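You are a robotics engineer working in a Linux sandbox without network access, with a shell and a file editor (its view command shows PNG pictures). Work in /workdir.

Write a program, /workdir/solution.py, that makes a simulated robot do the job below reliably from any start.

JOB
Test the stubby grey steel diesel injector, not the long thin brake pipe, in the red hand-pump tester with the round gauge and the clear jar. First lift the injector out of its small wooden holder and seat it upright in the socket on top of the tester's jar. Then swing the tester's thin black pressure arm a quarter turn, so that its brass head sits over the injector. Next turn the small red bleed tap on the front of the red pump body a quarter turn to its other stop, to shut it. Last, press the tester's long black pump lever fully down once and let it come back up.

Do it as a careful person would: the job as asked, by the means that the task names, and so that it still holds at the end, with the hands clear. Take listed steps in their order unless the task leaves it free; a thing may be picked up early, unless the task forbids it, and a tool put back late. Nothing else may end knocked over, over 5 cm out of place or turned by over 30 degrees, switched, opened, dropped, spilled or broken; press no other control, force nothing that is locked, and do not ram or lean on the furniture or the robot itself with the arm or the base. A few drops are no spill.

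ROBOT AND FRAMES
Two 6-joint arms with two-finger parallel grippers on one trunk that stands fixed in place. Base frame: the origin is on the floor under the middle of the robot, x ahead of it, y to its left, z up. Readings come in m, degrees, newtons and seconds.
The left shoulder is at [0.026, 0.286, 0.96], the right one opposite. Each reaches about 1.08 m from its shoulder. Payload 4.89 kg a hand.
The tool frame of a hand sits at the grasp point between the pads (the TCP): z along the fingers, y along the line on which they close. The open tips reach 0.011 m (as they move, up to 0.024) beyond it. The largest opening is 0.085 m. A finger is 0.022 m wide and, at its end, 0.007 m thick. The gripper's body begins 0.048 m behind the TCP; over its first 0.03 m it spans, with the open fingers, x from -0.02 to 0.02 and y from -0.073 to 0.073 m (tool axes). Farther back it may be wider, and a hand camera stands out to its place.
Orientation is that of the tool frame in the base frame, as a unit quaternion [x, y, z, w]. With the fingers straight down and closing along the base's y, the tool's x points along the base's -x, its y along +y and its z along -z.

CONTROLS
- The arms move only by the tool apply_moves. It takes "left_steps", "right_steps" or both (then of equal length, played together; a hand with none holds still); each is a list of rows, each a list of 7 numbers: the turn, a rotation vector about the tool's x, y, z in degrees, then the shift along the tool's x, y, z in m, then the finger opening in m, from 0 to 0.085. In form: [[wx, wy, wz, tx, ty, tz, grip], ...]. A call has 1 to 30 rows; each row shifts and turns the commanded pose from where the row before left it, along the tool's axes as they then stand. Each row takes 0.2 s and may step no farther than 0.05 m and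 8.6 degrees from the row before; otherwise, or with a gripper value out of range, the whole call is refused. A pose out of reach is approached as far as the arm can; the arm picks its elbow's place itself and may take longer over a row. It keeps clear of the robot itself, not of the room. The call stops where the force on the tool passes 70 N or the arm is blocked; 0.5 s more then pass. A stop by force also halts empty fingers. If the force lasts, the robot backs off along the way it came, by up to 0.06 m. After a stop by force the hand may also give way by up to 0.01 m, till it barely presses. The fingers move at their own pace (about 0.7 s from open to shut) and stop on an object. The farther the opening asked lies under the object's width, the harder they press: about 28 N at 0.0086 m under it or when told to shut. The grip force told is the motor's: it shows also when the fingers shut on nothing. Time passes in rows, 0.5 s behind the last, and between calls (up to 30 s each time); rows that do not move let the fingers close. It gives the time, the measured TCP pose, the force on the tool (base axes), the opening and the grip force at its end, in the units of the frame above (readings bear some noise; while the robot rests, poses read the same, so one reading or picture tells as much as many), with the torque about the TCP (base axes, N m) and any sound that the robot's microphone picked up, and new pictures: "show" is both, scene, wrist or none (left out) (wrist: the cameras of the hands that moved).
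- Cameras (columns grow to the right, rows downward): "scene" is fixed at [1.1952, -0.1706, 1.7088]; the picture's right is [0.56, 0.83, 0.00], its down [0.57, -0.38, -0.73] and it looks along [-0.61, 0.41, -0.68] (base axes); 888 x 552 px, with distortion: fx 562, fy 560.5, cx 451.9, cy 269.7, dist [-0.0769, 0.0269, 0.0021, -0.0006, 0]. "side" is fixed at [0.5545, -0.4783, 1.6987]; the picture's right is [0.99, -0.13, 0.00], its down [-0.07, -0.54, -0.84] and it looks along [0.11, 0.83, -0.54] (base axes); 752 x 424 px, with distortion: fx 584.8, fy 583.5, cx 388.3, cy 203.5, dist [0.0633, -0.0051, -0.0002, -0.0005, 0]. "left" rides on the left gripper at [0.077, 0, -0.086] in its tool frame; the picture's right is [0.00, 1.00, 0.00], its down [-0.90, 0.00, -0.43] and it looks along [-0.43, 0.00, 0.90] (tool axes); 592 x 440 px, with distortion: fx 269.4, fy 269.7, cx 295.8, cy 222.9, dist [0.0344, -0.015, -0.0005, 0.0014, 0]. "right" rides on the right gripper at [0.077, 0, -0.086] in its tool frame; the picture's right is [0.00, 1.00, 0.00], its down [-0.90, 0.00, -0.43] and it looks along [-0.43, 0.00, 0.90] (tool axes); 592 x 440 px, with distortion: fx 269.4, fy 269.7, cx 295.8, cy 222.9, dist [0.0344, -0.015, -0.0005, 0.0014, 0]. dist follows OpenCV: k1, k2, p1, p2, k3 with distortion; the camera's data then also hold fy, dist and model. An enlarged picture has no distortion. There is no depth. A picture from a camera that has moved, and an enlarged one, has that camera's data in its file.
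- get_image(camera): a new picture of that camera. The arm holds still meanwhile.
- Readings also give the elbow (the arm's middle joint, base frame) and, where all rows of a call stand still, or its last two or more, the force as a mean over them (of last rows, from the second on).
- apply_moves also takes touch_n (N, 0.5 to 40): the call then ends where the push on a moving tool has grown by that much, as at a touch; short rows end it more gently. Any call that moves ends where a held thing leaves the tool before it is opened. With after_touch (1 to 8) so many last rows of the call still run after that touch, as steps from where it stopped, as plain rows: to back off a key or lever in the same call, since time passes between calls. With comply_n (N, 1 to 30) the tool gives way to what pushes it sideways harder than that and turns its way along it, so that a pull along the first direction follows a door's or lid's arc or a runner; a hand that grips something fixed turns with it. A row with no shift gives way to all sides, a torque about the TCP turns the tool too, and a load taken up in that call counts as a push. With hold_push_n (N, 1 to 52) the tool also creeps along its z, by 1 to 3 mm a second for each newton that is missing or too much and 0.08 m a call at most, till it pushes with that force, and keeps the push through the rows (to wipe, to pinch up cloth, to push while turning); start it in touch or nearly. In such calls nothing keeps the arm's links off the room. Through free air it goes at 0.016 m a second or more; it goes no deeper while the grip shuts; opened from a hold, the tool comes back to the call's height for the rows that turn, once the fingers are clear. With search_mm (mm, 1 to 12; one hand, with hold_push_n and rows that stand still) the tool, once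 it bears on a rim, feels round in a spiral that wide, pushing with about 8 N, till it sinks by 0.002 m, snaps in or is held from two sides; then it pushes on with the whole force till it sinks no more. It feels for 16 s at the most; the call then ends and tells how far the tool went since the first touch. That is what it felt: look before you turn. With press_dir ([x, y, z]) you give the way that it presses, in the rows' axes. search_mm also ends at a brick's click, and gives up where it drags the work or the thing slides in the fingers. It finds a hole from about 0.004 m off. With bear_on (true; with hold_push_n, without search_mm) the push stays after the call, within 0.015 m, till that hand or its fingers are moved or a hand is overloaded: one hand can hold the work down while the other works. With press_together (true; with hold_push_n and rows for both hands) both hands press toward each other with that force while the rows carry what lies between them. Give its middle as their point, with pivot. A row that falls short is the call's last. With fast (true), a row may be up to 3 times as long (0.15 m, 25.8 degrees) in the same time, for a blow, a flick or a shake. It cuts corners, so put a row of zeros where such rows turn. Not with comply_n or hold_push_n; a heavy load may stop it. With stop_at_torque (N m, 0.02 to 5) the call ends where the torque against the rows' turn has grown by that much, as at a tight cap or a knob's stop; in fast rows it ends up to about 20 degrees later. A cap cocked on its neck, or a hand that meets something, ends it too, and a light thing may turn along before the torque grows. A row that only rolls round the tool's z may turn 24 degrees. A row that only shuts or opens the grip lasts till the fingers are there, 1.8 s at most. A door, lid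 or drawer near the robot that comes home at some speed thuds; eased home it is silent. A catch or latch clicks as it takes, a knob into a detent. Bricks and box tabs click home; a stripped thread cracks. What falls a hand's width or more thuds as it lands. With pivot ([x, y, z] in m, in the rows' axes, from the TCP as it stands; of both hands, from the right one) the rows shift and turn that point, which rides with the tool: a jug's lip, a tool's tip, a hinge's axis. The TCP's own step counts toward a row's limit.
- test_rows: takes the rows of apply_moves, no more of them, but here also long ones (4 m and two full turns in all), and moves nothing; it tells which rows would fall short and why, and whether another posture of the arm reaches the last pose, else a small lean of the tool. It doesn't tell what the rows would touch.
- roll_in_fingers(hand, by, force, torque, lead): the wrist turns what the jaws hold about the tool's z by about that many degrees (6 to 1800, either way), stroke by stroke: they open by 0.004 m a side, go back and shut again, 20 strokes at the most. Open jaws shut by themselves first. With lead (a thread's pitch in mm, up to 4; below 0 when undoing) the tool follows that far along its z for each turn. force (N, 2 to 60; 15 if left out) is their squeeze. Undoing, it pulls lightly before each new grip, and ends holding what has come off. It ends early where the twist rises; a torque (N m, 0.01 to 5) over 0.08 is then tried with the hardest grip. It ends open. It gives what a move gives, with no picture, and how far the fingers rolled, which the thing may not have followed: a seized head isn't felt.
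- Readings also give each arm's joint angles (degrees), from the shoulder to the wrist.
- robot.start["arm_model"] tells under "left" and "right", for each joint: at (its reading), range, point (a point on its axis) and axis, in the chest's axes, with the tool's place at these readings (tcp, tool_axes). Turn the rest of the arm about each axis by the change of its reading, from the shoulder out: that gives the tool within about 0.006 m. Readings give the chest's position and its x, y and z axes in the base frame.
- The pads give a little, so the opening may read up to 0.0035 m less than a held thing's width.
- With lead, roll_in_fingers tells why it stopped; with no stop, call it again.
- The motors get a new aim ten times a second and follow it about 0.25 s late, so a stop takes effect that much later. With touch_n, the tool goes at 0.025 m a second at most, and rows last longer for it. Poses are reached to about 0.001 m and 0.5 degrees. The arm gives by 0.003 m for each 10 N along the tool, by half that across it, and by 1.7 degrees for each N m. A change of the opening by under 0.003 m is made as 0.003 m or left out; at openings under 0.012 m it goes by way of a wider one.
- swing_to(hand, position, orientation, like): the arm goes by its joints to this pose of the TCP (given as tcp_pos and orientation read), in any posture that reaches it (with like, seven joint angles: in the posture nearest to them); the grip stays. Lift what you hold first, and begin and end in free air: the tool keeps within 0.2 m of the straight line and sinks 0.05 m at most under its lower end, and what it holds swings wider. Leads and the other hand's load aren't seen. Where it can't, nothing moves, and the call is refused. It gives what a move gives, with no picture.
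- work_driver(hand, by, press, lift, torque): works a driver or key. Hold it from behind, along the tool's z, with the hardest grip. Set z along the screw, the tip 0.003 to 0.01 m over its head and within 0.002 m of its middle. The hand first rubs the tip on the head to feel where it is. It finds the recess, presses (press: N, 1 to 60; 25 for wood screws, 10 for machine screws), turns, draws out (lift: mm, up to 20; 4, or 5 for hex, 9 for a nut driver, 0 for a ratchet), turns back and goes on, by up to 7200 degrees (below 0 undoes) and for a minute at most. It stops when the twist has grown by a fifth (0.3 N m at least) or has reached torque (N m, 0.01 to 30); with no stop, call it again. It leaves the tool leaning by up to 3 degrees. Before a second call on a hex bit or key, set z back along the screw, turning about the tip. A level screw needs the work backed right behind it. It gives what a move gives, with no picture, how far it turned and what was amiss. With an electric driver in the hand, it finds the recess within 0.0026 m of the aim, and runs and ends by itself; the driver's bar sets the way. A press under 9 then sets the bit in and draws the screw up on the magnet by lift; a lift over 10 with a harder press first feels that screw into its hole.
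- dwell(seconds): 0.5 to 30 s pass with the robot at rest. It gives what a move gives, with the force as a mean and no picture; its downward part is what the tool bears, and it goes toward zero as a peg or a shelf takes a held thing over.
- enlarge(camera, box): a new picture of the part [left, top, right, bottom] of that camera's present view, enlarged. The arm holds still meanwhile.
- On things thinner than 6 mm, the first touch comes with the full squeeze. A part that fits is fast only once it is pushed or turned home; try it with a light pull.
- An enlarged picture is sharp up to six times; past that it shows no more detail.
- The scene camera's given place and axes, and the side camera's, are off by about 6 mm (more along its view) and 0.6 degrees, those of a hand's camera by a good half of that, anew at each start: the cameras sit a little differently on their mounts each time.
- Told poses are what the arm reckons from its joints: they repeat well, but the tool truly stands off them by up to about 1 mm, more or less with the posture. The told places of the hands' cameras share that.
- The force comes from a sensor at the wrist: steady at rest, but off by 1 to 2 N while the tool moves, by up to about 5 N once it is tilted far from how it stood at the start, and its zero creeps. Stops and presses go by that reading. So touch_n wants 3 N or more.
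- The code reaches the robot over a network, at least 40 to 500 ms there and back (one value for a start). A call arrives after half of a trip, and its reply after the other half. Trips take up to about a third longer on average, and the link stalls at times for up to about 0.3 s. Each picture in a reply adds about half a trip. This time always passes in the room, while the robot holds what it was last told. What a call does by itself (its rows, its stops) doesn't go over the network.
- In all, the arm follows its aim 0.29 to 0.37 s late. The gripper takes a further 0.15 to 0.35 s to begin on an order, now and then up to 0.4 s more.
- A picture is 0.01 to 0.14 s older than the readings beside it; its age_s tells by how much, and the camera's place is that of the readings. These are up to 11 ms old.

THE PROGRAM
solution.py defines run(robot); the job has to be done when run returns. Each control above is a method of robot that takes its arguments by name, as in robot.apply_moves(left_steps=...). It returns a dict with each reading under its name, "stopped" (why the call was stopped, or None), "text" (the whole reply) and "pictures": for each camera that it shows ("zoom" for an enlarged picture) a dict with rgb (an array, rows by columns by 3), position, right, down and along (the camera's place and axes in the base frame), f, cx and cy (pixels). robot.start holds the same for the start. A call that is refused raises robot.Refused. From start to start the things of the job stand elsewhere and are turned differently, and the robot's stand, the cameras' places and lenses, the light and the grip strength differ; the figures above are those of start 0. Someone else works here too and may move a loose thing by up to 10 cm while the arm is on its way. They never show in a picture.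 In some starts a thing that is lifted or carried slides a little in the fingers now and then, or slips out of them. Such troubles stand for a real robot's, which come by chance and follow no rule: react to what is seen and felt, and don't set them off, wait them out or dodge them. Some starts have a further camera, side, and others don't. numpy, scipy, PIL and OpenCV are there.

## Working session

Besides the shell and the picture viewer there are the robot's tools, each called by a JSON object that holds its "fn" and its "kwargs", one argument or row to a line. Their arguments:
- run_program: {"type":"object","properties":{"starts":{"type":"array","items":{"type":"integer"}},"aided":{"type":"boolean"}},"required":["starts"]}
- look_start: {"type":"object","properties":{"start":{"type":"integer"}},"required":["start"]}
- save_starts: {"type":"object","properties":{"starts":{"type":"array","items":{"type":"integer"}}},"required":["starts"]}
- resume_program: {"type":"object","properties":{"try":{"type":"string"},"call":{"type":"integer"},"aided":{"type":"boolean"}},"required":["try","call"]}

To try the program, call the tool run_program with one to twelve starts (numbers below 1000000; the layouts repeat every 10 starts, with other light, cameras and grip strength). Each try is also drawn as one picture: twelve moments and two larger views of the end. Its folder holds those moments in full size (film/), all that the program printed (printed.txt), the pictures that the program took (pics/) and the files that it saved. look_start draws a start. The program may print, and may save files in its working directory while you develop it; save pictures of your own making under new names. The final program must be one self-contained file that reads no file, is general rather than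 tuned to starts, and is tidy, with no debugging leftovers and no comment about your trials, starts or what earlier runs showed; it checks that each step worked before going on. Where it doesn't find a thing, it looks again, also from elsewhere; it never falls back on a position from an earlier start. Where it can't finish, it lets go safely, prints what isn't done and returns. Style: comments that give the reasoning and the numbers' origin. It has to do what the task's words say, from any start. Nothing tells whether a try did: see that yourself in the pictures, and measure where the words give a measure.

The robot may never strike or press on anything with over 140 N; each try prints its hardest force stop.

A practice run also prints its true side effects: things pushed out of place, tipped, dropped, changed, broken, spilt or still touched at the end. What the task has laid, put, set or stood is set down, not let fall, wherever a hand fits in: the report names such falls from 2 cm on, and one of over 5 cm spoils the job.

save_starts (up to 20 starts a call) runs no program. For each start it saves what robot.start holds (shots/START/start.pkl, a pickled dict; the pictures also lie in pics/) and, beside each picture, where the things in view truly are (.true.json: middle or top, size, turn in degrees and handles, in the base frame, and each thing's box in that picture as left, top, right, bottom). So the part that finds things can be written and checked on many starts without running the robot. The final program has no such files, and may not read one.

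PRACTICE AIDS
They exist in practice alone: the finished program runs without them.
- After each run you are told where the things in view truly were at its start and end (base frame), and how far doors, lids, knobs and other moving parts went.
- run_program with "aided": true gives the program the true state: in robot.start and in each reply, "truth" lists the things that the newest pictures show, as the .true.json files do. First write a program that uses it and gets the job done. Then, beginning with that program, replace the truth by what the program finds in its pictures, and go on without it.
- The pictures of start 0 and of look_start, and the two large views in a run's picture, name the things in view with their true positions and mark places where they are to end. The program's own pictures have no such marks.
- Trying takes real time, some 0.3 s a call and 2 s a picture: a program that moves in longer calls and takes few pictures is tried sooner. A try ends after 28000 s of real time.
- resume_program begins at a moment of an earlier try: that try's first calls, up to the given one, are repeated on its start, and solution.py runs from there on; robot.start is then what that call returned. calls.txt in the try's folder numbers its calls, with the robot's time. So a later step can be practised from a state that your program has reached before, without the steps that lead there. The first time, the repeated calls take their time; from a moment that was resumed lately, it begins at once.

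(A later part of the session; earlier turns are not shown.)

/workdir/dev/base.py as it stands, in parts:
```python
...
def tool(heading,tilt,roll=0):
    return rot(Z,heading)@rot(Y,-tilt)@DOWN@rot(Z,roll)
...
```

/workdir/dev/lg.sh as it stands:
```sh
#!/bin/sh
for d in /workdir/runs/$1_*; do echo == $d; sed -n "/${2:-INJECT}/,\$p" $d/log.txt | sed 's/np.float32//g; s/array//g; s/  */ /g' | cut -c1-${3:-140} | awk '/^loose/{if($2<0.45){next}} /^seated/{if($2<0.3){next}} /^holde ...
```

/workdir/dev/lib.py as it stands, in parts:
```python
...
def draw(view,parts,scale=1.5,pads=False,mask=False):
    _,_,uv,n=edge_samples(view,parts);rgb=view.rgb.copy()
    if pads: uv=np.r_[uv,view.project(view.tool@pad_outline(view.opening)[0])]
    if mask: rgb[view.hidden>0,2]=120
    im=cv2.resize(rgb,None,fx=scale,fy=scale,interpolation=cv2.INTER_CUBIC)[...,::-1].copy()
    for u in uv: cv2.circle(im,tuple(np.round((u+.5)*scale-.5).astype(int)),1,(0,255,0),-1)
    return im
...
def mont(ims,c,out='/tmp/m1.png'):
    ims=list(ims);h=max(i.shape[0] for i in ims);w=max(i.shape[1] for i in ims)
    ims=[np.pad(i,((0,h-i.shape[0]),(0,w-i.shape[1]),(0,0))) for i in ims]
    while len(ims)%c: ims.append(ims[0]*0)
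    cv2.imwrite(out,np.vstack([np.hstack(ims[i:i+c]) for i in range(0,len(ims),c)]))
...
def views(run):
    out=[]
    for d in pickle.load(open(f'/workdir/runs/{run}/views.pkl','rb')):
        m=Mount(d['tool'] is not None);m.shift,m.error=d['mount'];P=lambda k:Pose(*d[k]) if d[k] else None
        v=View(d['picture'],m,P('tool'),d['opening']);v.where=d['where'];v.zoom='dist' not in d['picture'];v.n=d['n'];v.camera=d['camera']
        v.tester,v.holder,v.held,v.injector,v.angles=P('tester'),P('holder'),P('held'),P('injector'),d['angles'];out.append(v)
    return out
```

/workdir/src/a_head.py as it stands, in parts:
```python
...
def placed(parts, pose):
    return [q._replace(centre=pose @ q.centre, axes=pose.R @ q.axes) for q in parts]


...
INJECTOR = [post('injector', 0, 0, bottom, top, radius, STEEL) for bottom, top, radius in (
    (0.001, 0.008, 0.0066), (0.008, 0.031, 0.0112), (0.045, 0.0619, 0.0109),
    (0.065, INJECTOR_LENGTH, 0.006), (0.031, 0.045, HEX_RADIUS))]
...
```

```bash
cd /workdir && dev/lg.sh 013
```

```text
== /workdir/runs/013_start41
INJECT 1 8
!! 23 t=44.2 rows=8 [0.6306, 0.046, 0.9724] F=[2.0, -0.1, -0.1] w=0.0156 injected slip 
held 0.745932 [ -0.6795 0.0312 -21.7621] [ 0.1223 0.9167 -0.0046] [0.6244 0.0594 0.9402] 0.0156
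place 0 7
foot [-0.0003 -0.0002 -0. ] True
fmax 2.8089 time 63.3 calls 33
== /workdir/runs/013_start42
INJECT 10 12
!! 23 t=45.9 rows=12 [0.7464, 0.1688, 0.9751] F=[1.2, 2.3, 1.0] w=0.0 injected slip 
loose 0.8986839 [-0.1267 -0.0118 0.0101] [ 0.9996 -0.0255 0.0083] [0.744 0.1605 0.8704]
grasp 18 False
loose 0.85598665 [-0.1282 -0.0118 0.0131] [ 0.9997 -0.0247 0.0016] [0.7424 0.1605 0.8734]
loose 0.75315297 [-0.1279 -0.0118 0.0126] [ 0.9996 -0.0251 0.0115] [0.7427 0.1605 0.873 ]
held 0.74615717 [-0.5105 0.5492 0.0231] [-0.0568 0.1184 -0.0022] [0.7424 0.1612 0.9195] 0.0289
place None 7
place None 7
held 0.8464023 [ 0.4314 -0.1399 -0.0259] [ 0.0273 -0.126 -0.001 ] [0.6685 0.0924 0.9236] 0.0289
place 0 5
foot [0.0011 0.0001 0.0006] True
loose 0.85070467 [-0.1989 -0.0803 0.0076] [-1. -0.002 -0.0042] [0.6718 0.092 0.8679]
grasp 0 False
loose 0.9242028 [-0.201 -0.08 0.011] [-0.9999 0.0021 -0.015 ] [0.6696 0.0923 0.8713]
loose 0.7278654 [-0.2003 -0.0803 0.0121] [-0.9999 -0.0002 0.0157] [0.6703 0.092 0.8724]
held 0.8013578 [-0.8111 1.5838 -0.1336] [ 0.7659 0.9333 -0.0368] [0.6574 0.0914 0.9171] 0.0289
held 0.71280426 [ 0.6656 -0.5236 0.1454] [-0.1703 -0.6974 -0.0075] [0.871 0.1724 1.0508] 0.0289
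place 0 7
foot [-0.0005 -0.0002 0.0003] True
seated 0.9078509 [-3.0319 -0.2746 -0.0358] [-0.1884 0.8453 -0.0007]
fmax 5.3907 time 178.1 calls 94
== /workdir/runs/013_start44
INJECT 7 14
!! 24 t=58.9 rows=14 [0.761, -0.0593, 1.0661] F=[-0.3, 0.2, 0.3] w=0.0 injected slip 
loose 0.79610276 [-0.21 -0.0206 0.0075] [-0.9876 -0.1569 -0.0007] [0.6788 0.0281 0.8679]
grasp 0 False
loose 0.90073425 [-0.2117 -0.0202 0.0108] [-0.9872 -0.1586 -0.015 ] [0.6779 0.0296 0.8713]
loose 0.7344529 [-0.2115 -0.0203 0.012 ] [-0.9871 -0.1582 -0.0223] [0.678 0.0293 0.8725]
held 0.7730997 [ 1.3837 -0.3828 -0.3532] [-0.0356 -1.3507 -0.002 ] [0.6682 0.0368 0.9173] 0.0289
held 0.64378524 [-0.8534 0.168 -0.6261] [-0.0986 -0.1092 -0.0043] [ 0.8418 -0.1035 1.0493] 0.0289
place 0 7
foot [ 0.0006 -0.0011 -0.0007] True
seated 0.8786126 [ 1.6432 -0.4491 -0.0816] [-0.0766 0.3114 0.0001]
fmax 2.6268 time 143.6 calls 66
== /workdir/runs/013_start45
INJECT 1 8
!! 23 t=43.0 rows=8 [0.6877, 0.1015, 0.9736] F=[0.4, 0.2, 0.3] w=0.0 injected slip 
loose 0.91816413 [-0.1366 -0.0221 0.0094] [ 0.9227 -0.3853 -0.0129] [0.7303 0.0457 0.8695]
grasp 0 False
loose 0.9441806 [-0.1387 -0.0225 0.0108] [ 0.922 -0.387 -0.0104] [0.7285 0.0469 0.8708]
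loose 0.80260736 [-0.1393 -0.0221 0.0113] [ 0.9214 -0.3874 0.0309] [0.7284 0.0476 0.8714]
!! 47 t=81.6 rows=5 [0.7341, 0.0341, 0.9319] F=[-0.4, -0.5, -0.2] w=0.0 stopped in row 5 (left hand): the held thing left the tool; the comm
loose 0.93718547 [-0.1317 -0.0036 0.0083] [ 0.9732 -0.23 -0.0058] [0.7468 0.0553 0.8684]
grasp 12 False
loose 0.8712352 [-0.1342 -0.0033 0.0105] [ 0.972 -0.2349 -0.004 ] [0.7453 0.0573 0.8706]
loose 0.7395134 [-0.1348 -0.0034 0.012 ] [ 0.9733 -0.2281 -0.0262] [0.7447 0.0576 0.8721]
held 0.48155951 [9.7667 2.5951 1.5371] [4.3752 6.0406 0.1538] [0.7437 0.0433 0.8991] 0.0256
held 0.46173155 [34.7112 -1.2798 -2.0865] [ -1.4699 -17.2901 -0.1952] [ 0.8583 -0.0504 1.0457] 0.0253
place 0 7
foot [ 0.0002 -0.0009 0.0292] True
!! 77 t=142.0 rows=1 [0.8259, -0.0191, 1.0065] F=[0.7, -1.5, 1.5] w=0.0253 stopped in row 1 (left hand): it sank and bears again, or is held
search time: 142.0
left_tcp_pos: [0.8259, -0.0191, 1.0065]
left_orientation: [0.296, 0.725, -0.24, 0.573]
left_ft_force: [0.7, -1.5, 1.5]
left_mean force: [0.65, -1.23, 3.68]
left_moment: [0.18, 0.07, 0.05]
left_grip_width: 0.0253
left_grasp_force: 42.1
left_joint angles: [12.7, 50.6, 0.0, 81.8, 207.0, 58.7, -7.7]
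left_elbow: [0.3791, 0.341, 1.23]
right_tcp_pos: [0.374, -0.1027, 1.28]
right_orientation: [-0.0022 -0.0017 0.0046]
held 0.44991928 [ 2.0009 1.4507 -2.8553] [-0.5858 1.3988 0.0079] [ 0.8438 -0.0372 1.0018] 0.0253
seated 0.8923065 [-0.3224 -0.3412 0.0311] [-0.05 0.2645 0. ]
fmax 5.86 time 149.3 calls 85
== /workdir/runs/013_start48
INJECT 1 10
!! 23 t=40.8 rows=10 [0.7119, 0.1994, 0.9725] F=[-0.3, 0.0, -0.3] w=0.0156 injected slip 
held 0.6965692 [ -0.1158 -0.3318 -22.0587] [-0.0279 0.6501 0. ] [0.7014 0.2059 0.9408] 0.0156
place 0 7
foot [-0.0003 0.0002 -0.0002] True
fmax 2.4104 time 59.9 calls 33
== /workdir/runs/013_start49
INJECT 4 14
!! 24 t=49.4 rows=14 [0.6745, -0.1213, 1.0341] F=[1.7, -0.3, 0.6] w=0.0 injected slip 
seated 0.3 [-0.0211 0.3139 0.1315] [-3.7267 1.3184 -0.003 ]
loose 0.9128608 [-0.0495 -0.1282 0.0124] [ 0.6987 -0.7152 -0.0168] [ 0.6463 -0.2324 0.8727]
grasp 18 False
loose 0.82624906 [-0.0514 -0.1288 0.012 ] [ 0.6968 -0.7169 -0.0229] [ 0.6445 -0.2315 0.8723]
loose 0.76426345 [-0.0515 -0.1283 0.0121] [ 0.6955 -0.7185 -0.0102] [ 0.6447 -0.2311 0.8723]
held 0.8263823 [ 0.2351 -0.2482 0.6114] [-0.1745 0.2805 -0.0077] [ 0.6445 -0.2321 0.9185] 0.0288
place None 7
place None 7
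held 0.8840758 [ 0.2101 -0.1546 -0.0378] [ 0.0297 -0.1238 -0.0014] [0.7133 0.0516 0.9223] 0.0288
place 0 5
foot [-0.0002 -0.0005 -0.0002] True
loose 0.8380079 [-0.2004 0.1198 0.0077] [-1. -0.0007 -0.0019] [0.7146 0.0497 0.868 ]
grasp 0 False
loose 0.86948353 [-0.203 0.1196 0.0106] [-0.9999 -0.0001 -0.0148] [0.7127 0.0514 0.8708]
loose 0.7520162 [-0.2024 0.1194 0.0126] [-0.9998 -0.0014 -0.0204] [0.7129 0.0508 0.8728]
held 0.7884208 [ 1.3901 -0.8452 -0.6582] [-0.0993 -1.7938 -0.0082] [0.705 0.0593 0.917 ] 0.0288
held 0.718988 [-1.4852 0.1915 0.7811] [0.2014 2.0311 0.0181] [ 0.7708 -0.1771 1.05 ] 0.0288
place 0 7
foot [ 0.0002 -0.0001 0.025 ] True
!! 92 t=200.3 rows=1 [0.7588, -0.168, 1.0022] F=[4.1, -0.6, 3.0] w=0.0288 stopped in row 1 (left hand): it sank and bears again, or is held 
search time: 200.3
left_tcp_pos: [0.7588, -0.168, 1.0022]
left_orientation: [0.303, 0.734, -0.226, 0.565]
left_ft_force: [4.1, -0.6, 3.0]
left_mean force: [3.13, -0.54, 6.72]
left_moment: [0.22, 0.34, -0.32]
left_grip_width: 0.0288
left_grasp_force: 19.5
left_joint angles: [27.3, 52.6, 0.0, 76.9, 203.8, 73.8, -5.1]
left_elbow: [0.357, 0.259, 1.218]
right_tcp_pos: [0.341, -0.1849, 1.3275]
right_orientatio [-0.0027 -0.0011 -0.0001]
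held 0.4505667 [9.4594 0.0959 5.0551] [ 0.1155 -3.561 0.0609] [ 0.7742 -0.1832 1.0051] 0.0288
seated 0.8640155 [-0.3235 -2.694 -0.3255] [-0.2467 0.3019 -0. ]
fmax 5.3526 time 207.6 calls 100
```

```bash
cd /workdir && for x in "013_start45 47" "012_start43 51" "012_start47 50"; do set -- $x; grep -B14 -A1 "^$2 t=" runs/$1/moves.txt | cut -c1-75 | uniq; echo; done; cd dev; cat > u12.py <<'E'
from lib import *
ims=[]
for r in ('013_start45','013_start49','013_start44'):
    V=[v for v in views(r) if v.zoom]
    L=[v for v in V if 'measure_held' in v.where][-3:]
    for v in [[v for v in V if 'still_there' in v.where][1]]+L:
        ims.append(draw(v,placed(INJECTOR,v.tool@v.held if v.held else v.injector),.8))
mont(ims,4)
E
python u12.py
```

```text
37 t=63.5 rows=1 [0.7082, 0.142, 1.23] F=[0.4, 0.0, -0.2] w=0.0401  
   truth [([0.728, 0.048, 0.873], 90, -158.0), ('e pipe', 0.0), ('ed tap', 
38 t=67.2 rows=12 [0.736, 0.029, 0.9499] F=[-0.4, -0.1, 0.0] w=0.0401  
   truth [([0.728, 0.048, 0.873], 90, -158.0), ('e pipe', 0.0), ('ed tap', 
42 t=74.6 rows=8 [0.7298, 0.0462, 0.8878] F=[-0.4, -0.4, -0.2] w=0.0401  
   truth [([0.728, 0.048, 0.873], 90, -158.0), ('e pipe', 0.0), ('ed tap', 
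46 t=79.7 rows=1 [0.7298, 0.0461, 0.8878] F=[-0.5, -0.9, 0.0] w=0.0289  
   truth [([0.729, 0.048, 0.873], 90, -158.0), ('e pipe', 0.0), ('ed tap', 
47 t=81.6 rows=5 [0.7341, 0.0341, 0.9319] F=[-0.4, -0.5, -0.2] w=0.0 stoppe
   truth [([0.744, 0.058, 0.873], 90, -148.0), ('e pipe', 0.0), ('ed tap', 

41 t=73.8 rows=30 [0.7864, 0.1586, 0.9669] F=[0.7, -0.2, -0.2] w=0.0396  
   truth [([0.808, 0.138, 0.874], 98, 70.0), ('e pipe', 0.0), ('ed tap', 90
42 t=75.0 rows=2 [0.7854, 0.1568, 0.951] F=[0.6, -0.1, 0.0] w=0.0396  
   truth [([0.808, 0.138, 0.874], 98, 70.0), ('e pipe', 0.0), ('ed tap', 90
46 t=81.8 rows=8 [0.8052, 0.1404, 0.8914] F=[0.8, 0.1, -0.2] w=0.0396  
   truth [([0.808, 0.138, 0.874], 98, 70.0), ('e pipe', 0.0), ('ed tap', 90
50 t=86.3 rows=1 [0.8051, 0.1406, 0.8914] F=[0.2, 0.1, -0.2] w=0.0287  
   truth [([0.808, 0.138, 0.874], 98, 70.0), ('e pipe', 0.0), ('ed tap', 90
51 t=87.8 rows=4 [0.7914, 0.1505, 0.9274] F=[1.1, -0.3, -0.8] w=0.0 stopped
   truth [([0.798, 0.128, 0.873], 90, -135.0), ('e pipe', 0.0), ('ed tap', 

40 t=70.9 rows=1 [0.6483, 0.2, 1.2304] F=[-0.8, 0.4, -0.2] w=0.0403  
   truth [([0.711, 0.127, 0.873], 90, -97.0), ('e pipe', 0.0), ('ed tap', 9
41 t=73.8 rows=9 [0.69, 0.1278, 0.9554] F=[-0.7, 1.0, 0.5] w=0.0403  
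   truth [([0.711, 0.127, 0.873], 90, -97.0), ('e pipe', 0.0), ('ed tap', 9
45 t=81.1 rows=8 [0.7072, 0.1259, 0.8932] F=[-0.5, 0.6, 0.0] w=0.0403  
   truth [([0.711, 0.127, 0.873], 90, -97.0), ('e pipe', 0.0), ('ed tap', 9
49 t=86.3 rows=1 [0.7071, 0.1259, 0.8933] F=[-0.2, 0.6, 0.2] w=0.0288  
   truth [([0.711, 0.127, 0.873], 90, -97.0), ('e pipe', 0.0), ('ed tap', 9
50 t=88.3 rows=4 [0.697, 0.1276, 0.9315] F=[-0.4, 0.8, -0.6] w=0.0 stopped 
   truth [([0.701, 0.184, 0.874], 89, -109.0), ('e pipe', 0.0), ('ed tap', 
```

View /tmp/m1.png

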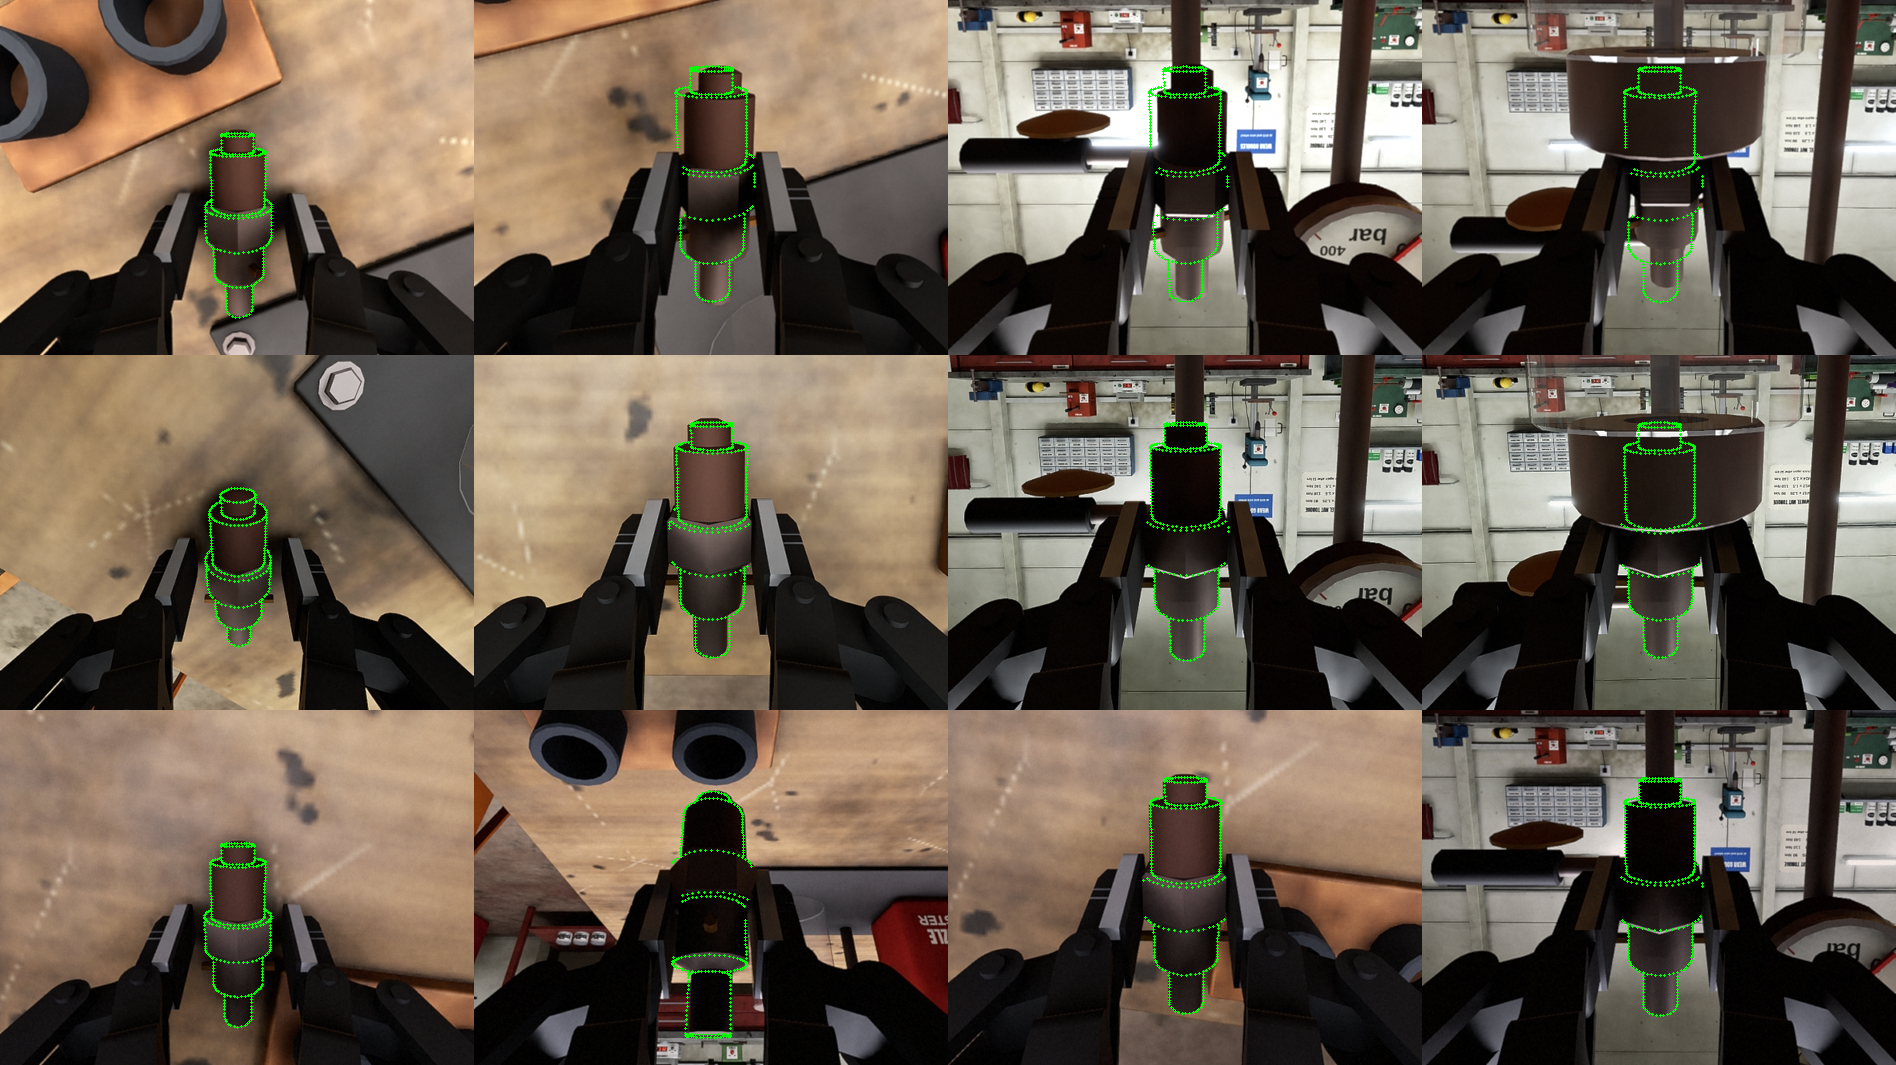

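```bash
cd /workdir && ls && cat mk.sh && wc -l src/* && cat src/d_job.py
```

```text
dev
mk.sh
mont.py
pics
runs
shots
solution.py
src
start0
#!/bin/sh
cd /workdir; cat src/*.py dev/wrap.py "$@" > solution.py; python -m py_compile solution.py && rm -rf __pycache__
  293 src/a_head.py
  405 src/b_see.py
  114 src/c_arm.py
  508 src/d_job.py
 1320 total


# ------------------------------------------------------------------- the job

# Hand poses in the tester's frame from which its camera sees the tester with the bench
# before it. The first two differ enough in direction to show how the camera is turned on
# its mount; the others see past the sides of the jar and the pump.
OVERVIEW = Pose((-0.22, 0.03, 0.37), tool_axes(-10, 10))
CLOSE_VIEW = Pose((-0.1, 0, 0.27), tool_axes(30, 35))
LOOKOUTS = (OVERVIEW, CLOSE_VIEW, Pose((-0.12, -0.14, 0.3), tool_axes(0, 25)),
            Pose((-0.2, 0.22, 0.38), tool_axes(0, 20)))

# The support from which an outline counts as seen. The injector's gets 0.65 to 0.95
# where it is and at most 0.5 elsewhere; the larger things have more edges that do not show.
INJECTOR_SEEN, THING_SEEN = 0.57, 0.45

HEAD_LIFT = 0.006  # the head hangs 2 mm lower than the seated injector's top
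FORCE_LIMIT = 58  # N: above the 40 N that a handle may take, below the robot's own stop at 70 N


def grasp_on_injector(height, spin, slant, roll, bite):
    """A grasp in the injector's frame, the fingers slanting from its axis. The pads
    reach past that axis by bite, and end at height above its foot."""
    sin, cos = np.sin(np.radians(slant)), np.cos(np.radians(slant))
    tip = tip_reach(2 * HEX_RADIUS)
    place = (bite - tip * sin - PAD_HALF_WIDTH * abs(cos), 0, height + tip * cos + PAD_HALF_WIDTH * sin)
    return Pose(R=rot(Z, spin)) @ Pose(place, tool_axes(0, slant, roll))


# Grasps in order of preference. Those on the hexagon end clear of the rims of cup and socket,
# which are 24 mm deep. A lying injector is taken less deep, to keep the tips off the bench;
# if it is hemmed in, then by one end, to bring it out into the open first.
STANDING_GRASPS = [grasp_on_injector(0.028, spin, slant, 0, 0.021)
                   for spin, slant in product((0, -60, 60), (30, 45, 15))]
LYING_GRASPS = [grasp_on_injector(height, spin, slant, roll, 0.011 - 0.0004 * abs(spin))
                for height, slants in ((0.025, (75, 60, 45)), (0.025, (90, 105, 120, 135)),
                                       (0, range(45, 136, 15)), (0.062, range(45, 136, 15)))
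                for spin, slant, roll in product((0, -12, 12), slants, (0, 180))]


def upright_at(foot, tester):
    """Poses of the injector standing on foot, with the hand in front of the tester or ever farther round."""
    return [Pose(foot, tester.R @ rot(Z, heading)) for heading in (0, 15, -15, 30, -30, 45, -45)]


def pushing(control, axes, edge, spot, distance):
    """Hand poses that push a handle with the shut fingers, by its angle and the gap to it.

    An edge of the fingers (a tool axis) lies across the handle, with spot (a tool
    point) at that distance from the pivot."""
    corners = np.array(list(product((-PAD_HALF_WIDTH, PAD_HALF_WIDTH), (-PAD_THICKNESS, PAD_THICKNESS),
                                    (0, tip_reach(0))))) - spot

    def pose_at(angle, gap=0):
        normal = unit(np.cross(axes @ edge, control.direction(angle)))
        normal *= np.sign(normal @ control.onward(angle))
        standoff = control.radius + (corners @ axes.T @ normal).max() + gap
        return Pose(control.point(angle, distance) - standoff * normal - axes @ spot, axes)

    return pose_at


# The tilts bring the far pressure arm within reach and keep the knuckles off the lever at the tap.
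PUSH_ARM = pushing(PRESSURE_ARM, tool_axes(-10, 46), Z, (0.011, 0.007, 0), 0.095)
PUSH_TAP = pushing(TAP, tool_axes(35, 55), Z, (0.011, 0, 0.012), 0.036)
PUSH_LEVER = pushing(LEVER, tool_axes(0, 20, 90), X, (0, 0, 0.024), 0.21)


def carrying_head(angle, lift, gap=0):
    """The open hand astride the pressure arm: one pad lies against the arm's side,
    and that pad's sloping edge holds the rim of the brass head up by lift."""
    head = Pose(PRESSURE_ARM.point(angle, HEAD_AT) + (lift - HEAD_DROP) * Z, rot(Z, 90 - angle))
    rim = (-np.sqrt(HEAD_RADIUS ** 2 - PRESSURE_ARM.radius ** 2), -PRESSURE_ARM.radius - gap, 0)
    return head @ Pose(rim, tool_axes(0, 48)) @ Pose((PAD_HALF_WIDTH, OPEN / 2, 0))


class Job:
    """The steps of the test, and what is known of the things so far.

    The injector's pose is kept as injector (base frame) while it rests and as held
    (tool frame) while it is in the hand; both are None when it has to be looked for.
    """

    def __init__(self, robot):
        self.robot = robot
        self.arms = {hand: Arm(robot, hand) for hand in ('left', 'right')}
        self.mounts = {name: Mount(name in self.arms) for name in {*robot.start['pictures'], *self.arms}}
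        self.arm = self.tester = self.holder = self.injector = self.held = None
        self.angles = {PRESSURE_ARM.name: 0, TAP.name: 0, LEVER.name: 0}

    # Getting about

    def tester_now(self):
        return placed(tester_parts(*self.angles.values()), self.tester)

    def obstacles(self, *spared):
        things = [(SURROUNDINGS, self.tester), (HOLDER, self.holder), (INJECTOR, self.injector)]
        parts = self.tester_now() + [q for parts, pose in things if pose for q in placed(parts, pose)]
        return [q for q in parts if q.name not in spared]

    def room_for(self, poses, opening):
        """The least gap that the arm has at these poses to all but the injector and its seats."""
        postures = []
        for pose in poses:
            postures.append(self.arm.joints_for(pose))
            if postures[-1] is None:
                return -np.inf
        return self.arm.clearance(postures, self.obstacles('injector', 'socket'), opening)

    def holds(self):
        """Whether the injector is still in the hand: its thinnest part is 12 mm wide."""
        if self.arm.read('grip_width') < 0.007:
            self.held = None
        return self.held is not None

    def travel(self, goal):
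        """Go to goal through free air; more slowly with the injector, which may slip out on the way."""
        load = [string_of_balls(*self.held @ [0.012 * Z, 0.07 * Z], HEX_RADIUS)] if self.holds() else []
        if self.arm.travel(goal, self.obstacles(), load, 0.02 if load else 0.035) and (self.holds() or not load):
            raise NotDone('the hand met something on its way')

    # Looking

    def as_view(self, camera, picture):
        arm = self.arms.get(camera)
        if arm:
            return View(picture, self.mounts[camera], arm.pose(), arm.read('grip_width'))
        return View(picture, self.mounts[camera])

    def look(self, camera=None):
        camera = camera or self.arm.hand
        if camera in self.arms:  # a picture is older than its readings, so the hand must be at rest
            self.arms[camera].reply = self.robot.dwell(seconds=0.5)
        return self.as_view(camera, self.robot.get_image(camera=camera)['pictures'][camera])

    def look_from(self, lookout):
        self.travel(self.tester @ lookout)
        self.arm.grip(OPEN)
        return self.look()

    def enlarged(self, view, point, radius):
        """The ball round point, enlarged from the view that the working hand has now."""
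        half = radius * view.focal[0] / max((view.pose().inverse() @ point)[2], radius)
        middle = np.clip(view.project(point), 0, view.size)
        corners = np.clip([middle - half, middle + half], 0, view.size)
        reply = self.robot.enlarge(camera=self.arm.hand, box=corners.astype(int).ravel().tolist())
        return self.as_view(self.arm.hand, reply['pictures']['zoom'])

    def first_views(self):
        """Views in which to seek the tester: the fixed cameras', then the hands', turned about."""
        fixed = sorted(set(self.mounts) - set(self.arms))
        yield from (self.as_view(name, self.robot.start['pictures'][name]) for name in fixed)
        yield from map(self.look, fixed)
        for heading, arm in product((0, 35, -35), self.arms.values()):
            home = arm.pose()
            arm.move([Pose(home.p + (0.1, 0, 0.08), tool_axes(heading, 50))], 0.03)
            view = self.look(arm.hand)
            arm.move([home], 0.03)
            yield view

    def choose_arm(self):
        """The arm that reaches the far poses and faces the tester's front most squarely."""
        far = [self.tester @ pose for pose in (OVERVIEW, CLOSE_VIEW, PUSH_ARM(0, 0.01), PUSH_LEVER(0, 0.01))]
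        able = [arm for arm in self.arms.values() if all(arm.joints_for(pose) is not None for pose in far)]
        if not able:
            raise NotDone('neither arm reaches the tester')
        return min(able, key=lambda arm: angle_between(
            self.tester.p - arm.chest @ arm.model['point'][0], self.tester.R[:, 0]))

    def survey(self):
        """Find the tester from afar, then measure it, and the hand's camera with it, from close by."""
        for view in self.first_views():
            guess = find_tester(view)
            if guess:
                self.tester = fit_pose(tester_parts(), guess, on_bench(0.02, 0.0001, 5), [view], 0.012)
                if support([view], self.tester_now()) > THING_SEEN:
                    break
        else:
            raise NotDone('the tester is not in sight')
        self.arm = self.choose_arm()
        for _ in range(2):
            views = [self.look_from(OVERVIEW), self.look_from(CLOSE_VIEW)]
            align_on_pads(views)
            shifts = square_of_shifts(0.04, 0.004)
            scores = likeness(views, self.tester_now(), self.tester.p[2], shifts, 1500)
            self.tester = fit_pose(tester_parts(), self.tester.shifted(shifts[scores.argmax()]),
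                                   on_bench(0.01, 0.005, 2), views, 0.008, calibrate=True)
            dbg('tester', self.tester.p, heading_of(self.tester.R[:, 0]), support(views, self.tester_now()))
            if support(views, self.tester_now()) > THING_SEEN:
                return
        raise NotDone('the tester does not look from close by as it should')

    def seek_in_holder(self, view):
        """The injector's pose if it stands in either cup of its holder."""
        guess = find_holder(view, self.tester)
        view, found = self.enlarged(view, guess @ (0, -CUP_SPACING / 2, 0.02), 0.08), []
        for pose in (guess, guess @ Pose((0, -CUP_SPACING, 0), rot(Z, 180))):
            pose = fit_pose(HOLDER + INJECTOR, pose, on_bench(0.01, 0.0003, 10), [view], 0.006)
            found.append((support([view], placed(INJECTOR, pose), placed(HOLDER, pose)), pose))
        score, pose = max(found, key=lambda entry: entry[0])
        dbg('holder', [(s, p.p) for s, p in found], support([view], placed(HOLDER, pose), placed(INJECTOR, pose)))
        if support([view], placed(HOLDER, pose), placed(INJECTOR, pose)) < THING_SEEN:
            return None
        self.holder = pose
        return pose if score > INJECTOR_SEEN else None

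    def seek_loose(self, view, spot):
        """The injector's pose if it stands or lies about near spot."""
        view = self.enlarged(view, spot, 0.075)
        score, pose = locate_injector(view, loose_poses(spot), square_of_shifts(0.024, 0.002), self.obstacles('injector'))
        dbg('loose', score, self.tester.inverse() @ (pose @ (0, 0, .04)), pose.R[:, 2] @ self.tester.R, pose @ (0, 0, .04))
        if score < INJECTOR_SEEN:
            return None
        # One picture tells the distance least well: come nearer till it rests on what is under it.
        hexagon, solids = pose @ INJECTOR[-1].centre, self.obstacles('injector', 'cup', 'socket')
        nearer = np.arange(0, 0.012, 0.0005)[:, None] * unit(view.pose().p - hexagon)
        gaps = np.min([distance_to(q, hexagon + nearer) for q in solids], axis=0)
        return pose.shifted(nearer[np.argmax(gaps > HEX_FLAT)])

    def find_injector(self):
        """Look for the injector in its holder, on the bench and at the socket, from one place after another."""
        socket = self.tester @ (SOCKET_RIM * Z)
        for lookout in LOOKOUTS * 2:
            if self.room_for([self.tester @ lookout], OPEN) > 0.005:
                view = self.look_from(lookout)
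                loose = (self.seek_loose(view, spot) for spot in [*loose_spots(view, self.tester), socket])
                self.injector = self.seek_in_holder(view) or next(filter(None, loose), None)
                if self.injector:
                    return
        raise NotDone('the injector is not in sight')

    def still_there(self, within):
        """Measure the resting injector anew from where the hand is; someone may have moved it."""
        view = self.look()
        if self.injector is self.holder:
            pose = fit_pose(HOLDER + INJECTOR, self.holder, on_bench(0.005, 0.0003, 5), [view], 0.004)
            dbg('close', pose.p, support([view], placed(HOLDER + INJECTOR, pose)), support([view], placed(INJECTOR, pose), placed(HOLDER, pose)))
            if support([view], placed(INJECTOR, pose), placed(HOLDER, pose)) < THING_SEEN:
                return False
            self.holder = pose
        else:
            pose = self.seek_loose(view, self.injector @ INJECTOR[1].centre)
        ends = [0 * Z, INJECTOR_LENGTH * Z]
        if not pose or np.linalg.norm(pose @ ends - self.injector @ ends, axis=1).max() > within:
            return False
        self.injector = pose
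        return True

    def measure_held(self):
        """See how the injector sits between the pads now: it may have slid and pitched."""
        view = self.look()
        if self.holds():
            hexagon = INJECTOR[-1].centre
            middle = Pose(view.tool @ (self.held @ hexagon), view.tool.R @ self.held.R)
            guesses = [middle @ Pose(R=rot(Y, pitch)) @ Pose(-hexagon) for pitch in range(-30, 31, 5)]
            shifts = square_of_shifts(0.024, 0.0012)[:, [0, 2, 1]] @ middle.R.T
            score, pose = locate_injector(self.enlarged(view, middle.p, 0.06), guesses, shifts)
            d = (view.tool @ self.held).inverse() @ pose
            dbg('held', score, d.p * 1e3, Rotation.from_matrix(d.R).as_rotvec(degrees=True), pose @ (0, 0, .04), self.arm.read('grip_width'))
            if score > INJECTOR_SEEN:
                self.held = view.tool.inverse() @ pose

    def is_seated(self):
        """Whether the injector is seen upright on the socket's floor."""
        seat = self.tester @ Pose(SOCKET_FLOOR * Z)
        for lookout in (None, CLOSE_VIEW):
            view = self.enlarged(self.look_from(lookout) if lookout else self.look(), seat @ (0.05 * Z), 0.05)
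            score, pose = fit_injector(view, seat, (0.001, 0.001, 0.001, 5, 5, 0.001), self.tester_now())
            d = seat.inverse() @ pose
            dbg('seated', score, d.p * 1e3, Rotation.from_matrix(d.R).as_rotvec(degrees=True))
            if score > INJECTOR_SEEN and angle_between(pose.R[:, 2], Z) < 7 and pose.p[2] < seat.p[2] + 0.004:
                self.injector = seat
                return True
        return False

    def read_angle(self, control, lookout):
        """The control's angle as the hand's camera sees it from lookout."""
        middle = control.point(control.travel / 2, control.grip[1] / 2)
        view = self.enlarged(self.look_from(lookout), self.tester @ middle, 0.9 * control.grip[1])
        others = [q for q in self.tester_now() if q.name not in (control.name, 'head')]

        def sleeve(values):  # its angle, and a slight shift for what the survey is off
            return placed(control.parts(values[0], 0.005, BLACK)[1:], self.tester.shifted(values[1:]))

        fits = [fit(sleeve, [start, 0, 0, 0], [5, 1e-4, 1e-4, 1e-4], [view], 0.005, others)
                for start in np.linspace(0, control.travel, 13)]
        dbg('angle', control.name, np.round(fits)[:, 0], np.round([support([view], sleeve(a), others) for a in fits], 2))
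        angle = max(fits, key=lambda values: support([view], sleeve(values), others))[0]
        self.angles[control.name] = np.clip(angle, 0, control.travel)
        return self.angles[control.name]

    # The injector

    def pick_up(self):
        """Grasp the injector and lift it. Tells whether it is in the hand."""
        arm, standing = self.arm, self.injector.R[2, 2] > 0.8
        grasps, opening, across = (STANDING_GRASPS, 0.06, self.tester.R @ X) if standing else (LYING_GRASPS, 0.04, -Z)

        def way_out(grasp):
            pose = self.injector.facing(across) @ grasp
            return [pose.shifted(by * Z) if standing else pose.backed(by) for by in (0, 0.046, 0.065)]

        def feasible(grasp):
            way = way_out(grasp)
            return self.room_for(way, opening) > 0.002 and arm.plan(way[-1], self.obstacles()) is not None

        arm.grip(opening)
        grasp = next(filter(feasible, grasps), None)
        dbg('grasp', grasp and grasps.index(grasp), standing)
        if not grasp:
            raise NotDone('the hand cannot get at the injector')
        self.travel(way_out(grasp)[-1])
        if not self.still_there(0.02):
            return False
        at, lifted, off = way_out(grasp)
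        if arm.move([off, at], touch_n=5) or not self.still_there(0.005):
            arm.move([off])
            return False
        arm.grip(0)
        self.held, self.injector = (arm.pose().inverse() @ self.injector).facing(Z), None
        arm.move([lifted])
        self.measure_held()
        return self.holds()

    def set_down(self, places):
        """Lower the injector to the first of these poses that the arm has room for.

        The fingers open only once it is felt to stand at that depth. Tells whether they did."""
        arm = self.arm

        def tool_at(place, height):
            return place.shifted(height * Z) @ self.held.inverse()

        def choose():
            return next((place for place in places if self.room_for(
                [tool_at(place, 0.05), tool_at(place, 0), tool_at(place, 0.02).backed(0.06)], 0.05) > 0.001), None)

        def short_of(place):
            return self.holds() and arm.pose().p[2] > tool_at(place, 0.005).p[2]

        for _ in range(4):
            place = self.holds() and choose()
            if place:
                self.travel(tool_at(place, 0.05))
                self.measure_held()
            place = self.holds() and choose()
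            dbg('place', place and places.index(place), len(places))
            if not place:
                break
            above, over_rim, beyond_floor = (tool_at(place, height) for height in (0.05, 0.03, -0.006))
            touched = arm.move([above, over_rim], touch_n=6) or arm.move([beyond_floor], 0.003, touch_n=6)
            dbg('foot', self.holds() and (arm.pose() @ self.held).p - place.p, bool(touched))
            if short_of(place):  # it stands on the rim: feel round for the bore
                arm.move([arm.aim], hold_push_n=8, search_mm=5, press_dir=(-Z @ arm.aim.R).tolist())
                dbg('search', arm.reply['text'][:400], self.holds() and (arm.pose() @ self.held).p - place.p)
                arm.aim = arm.pose()
                self.measure_held()
            if touched and self.holds() and not short_of(place):
                arm.grip(0.05)
                self.held, self.injector = None, place
                arm.move([arm.aim.backed(0.06).shifted(0.02 * Z)], 0.02)
                return True
            arm.move([above])
        return False

    def set_aside(self):
        """Stand the injector back in its holder, or else lay it on the open bench, top end to the front."""
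        if self.holder and self.set_down(upright_at(self.holder.p, self.tester)):
            return True
        spots = self.tester @ [(-0.2, y, HEX_FLAT) for y in (-0.08, 0.02, 0.12)]
        gaps = np.min([distance_to(q, spots) for q in self.obstacles('bench')], axis=0)
        return self.set_down([Pose(spots[gaps.argmax()], self.tester.R @ rot(Z, heading) @ rot(Y, 90))
                              @ Pose(-INJECTOR[-1].centre) for heading in (180, 150, 210, 120, 240)])

    def take_to_socket(self):
        """Seat the held injector, or set it aside for a better grasp. Tells whether it is seated."""
        # It crosses the bench low, and rises only before the jar, far from the bench's edges.
        low = self.tester @ Pose((-0.11, -0.03, 0.058)) @ self.held.inverse()
        if self.room_for([low], 2 * HEX_RADIUS) > 0.01:
            self.travel(low)
        if self.set_down(upright_at(self.tester @ (SOCKET_FLOOR * Z), self.tester)) or not self.holds():
            return self.is_seated()  # what slips out may land in the socket too
        if not self.set_aside() and self.holds():
            raise NotDone('there is no place within reach for the injector')
        return False

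    def seat_injector(self):
        self.survey()
        for _ in range(8):
            self.find_injector()
            if self.pick_up() and self.take_to_socket():
                return
        raise NotDone('the injector does not go into the socket')

    # The controls

    def follow(self, poses, step=0.01, **options):
        """Move through poses given in the tester's frame."""
        if self.arm.move([self.tester @ pose for pose in poses], step, **options):
            raise NotDone('the hand met more resistance than it should')

    def reach_in(self, pose, opening):
        """Bring the fingers to pose along their own length."""
        self.arm.grip(opening)
        self.travel(self.tester @ pose.backed(0.05))
        self.follow([pose], touch_n=20)

    def drive(self, poses, hinge=np.zeros(3)):
        """Follow poses against a handle's resistance.

        The arm yields some 0.4 mm for each newton. So that a stiff handle does not turn
        the fingers aside, the aim leads by what the arm last yielded; but not along the
        hinge, where that would only build up friction.
        """
        for first in range(0, len(poses), 3):
            if np.linalg.norm(self.arm.read('ft_force')) > FORCE_LIMIT:
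                raise NotDone('a handle does not give way')
            yielded = (self.arm.aim.p - self.arm.pose().p) @ self.tester.R * (1 - abs(hinge))
            self.follow([pose.shifted(yielded) for pose in poses[first:first + 3]], 0.006)
            dbg('  drive', yielded * 1e3, ((self.tester.inverse() @ self.arm.pose()).p - poses[first:first + 3][-1].p) * 1e3, self.arm.read('ft_force') @ self.tester.R)

    def press_home(self, control, end):
        """Ease a handle against its stop, near the pose end: there 3 mm more aim gain under 1 mm."""
        arm, onward = self.arm, self.tester.R @ control.onward(control.travel)
        for _ in range(10):
            before = arm.pose().p
            if np.linalg.norm(arm.read('ft_force')) > FORCE_LIMIT or arm.move([arm.aim.shifted(0.003 * onward)], 0.001):
                break
            dbg(control.name, (arm.pose().p - before) @ onward * 1e3, (arm.pose().p - self.tester @ end.p) @ self.tester.R * 1e3, arm.read('ft_force') @ self.tester.R)
            if (arm.pose().p - before) @ onward < 0.001 and (self.tester @ end.p - arm.pose().p) @ onward < 0.005:
                return True
        return False

    def swing_arm(self):
        """Swung freely, the head would meet the injector's top from the side and tip it in the
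        socket. So the arm is only pushed till the head is near, and the head is carried the rest."""
        self.reach_in(PUSH_ARM(0, 0.01), 0)
        self.drive([PUSH_ARM(angle) for angle in np.linspace(0, 55, 15)], PRESSURE_ARM.axis)
        self.follow([PUSH_ARM(55, 0.008), PUSH_ARM(55, 0.008).backed(0.045).shifted(0.01 * Z)])
        self.angles[PRESSURE_ARM.name] = 55
        angle = self.read_angle(PRESSURE_ARM, CLOSE_VIEW)
        if angle < 40:
            raise NotDone('the pressure arm did not follow the push')
        for _ in range(3):
            self.reach_in(carrying_head(angle, -0.004, 0.002), OPEN)
            self.drive([carrying_head(angle, min(0.002 * row, HEAD_LIFT), 0.002) for row in range(1, 10)])
            self.drive([carrying_head(a, HEAD_LIFT) for a in np.linspace(angle, 90, 15)])
            self.press_home(PRESSURE_ARM, carrying_head(90, HEAD_LIFT))
            low = carrying_head(90, -0.003, 0.002)
            self.follow([carrying_head(90, HEAD_LIFT, 0.002), low], 0.003)
            self.follow([low.backed(0.06)])
            self.angles[PRESSURE_ARM.name] = 90
            upright, angle = self.is_seated(), self.read_angle(PRESSURE_ARM, CLOSE_VIEW)
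            if upright and angle > 86:
                return
        raise NotDone('the head does not sit over an upright injector')

    def shut_tap(self):
        angle = 0
        for _ in range(3):
            self.reach_in(PUSH_TAP(angle, 0.008), 0)
            self.drive([PUSH_TAP(a) for a in np.linspace(angle, 90, 15)], TAP.axis)
            self.press_home(TAP, PUSH_TAP(90))
            self.follow([PUSH_TAP(90, 0.006), PUSH_TAP(90, 0.006).backed(0.05)])
            self.angles[TAP.name] = 90
            angle = self.read_angle(TAP, CLOSE_VIEW)
            if angle > 84:
                return
        raise NotDone('the tap does not stay at its stop')

    def pump(self):
        """One stroke only. The fingers go back up with the lever, so that it does not fly."""
        self.reach_in(PUSH_LEVER(0, 0.008), 0)
        stroke = [PUSH_LEVER(angle) for angle in np.linspace(0, LEVER.travel - 3, 18)]
        self.drive(stroke, LEVER.axis)
        bottomed = self.press_home(LEVER, PUSH_LEVER(LEVER.travel))
        self.follow([*stroke[::-1], PUSH_LEVER(0, 0.008), PUSH_LEVER(0, 0.008).backed(0.05)])
        if not bottomed:
            raise NotDone('the lever did not go fully down')
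        if all(self.read_angle(LEVER, lookout) > 5 for lookout in (OVERVIEW, CLOSE_VIEW)):
            raise NotDone('the lever did not come back up')

    def withdraw(self):
        """After a failure: set down what the hand holds, and bring it clear."""
        arm = self.arm
        if self.holds() and not self.set_aside():
            arm.move([arm.aim.shifted((self.tester.p[2] - arm.aim.p[2]) * Z)], touch_n=5)
            arm.grip(0.05)
        arm.move([arm.pose().backed(0.05)], touch_n=20)
        self.travel(self.tester @ OVERVIEW)


def run(robot):
    job = Job(robot)
    steps = [('seating the injector', job.seat_injector), ('swinging the pressure arm over it', job.swing_arm),
             ('shutting the bleed tap', job.shut_tap), ('the pump stroke', job.pump)]
    try:
        while steps:
            steps[0][1]()
            steps.pop(0)
        print('Done: injector seated, pressure arm over it, bleed tap shut, one pump stroke made.')
    except (NotDone, robot.Refused) as reason:
        print(f'Not done: {", ".join(name for name, _ in steps)} ({reason}).')
        try:
            if job.arm:
                job.withdraw()
        except (NotDone, robot.Refused) as hindrance:
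            print(f'The hand could not be brought clear ({hindrance}).')
```

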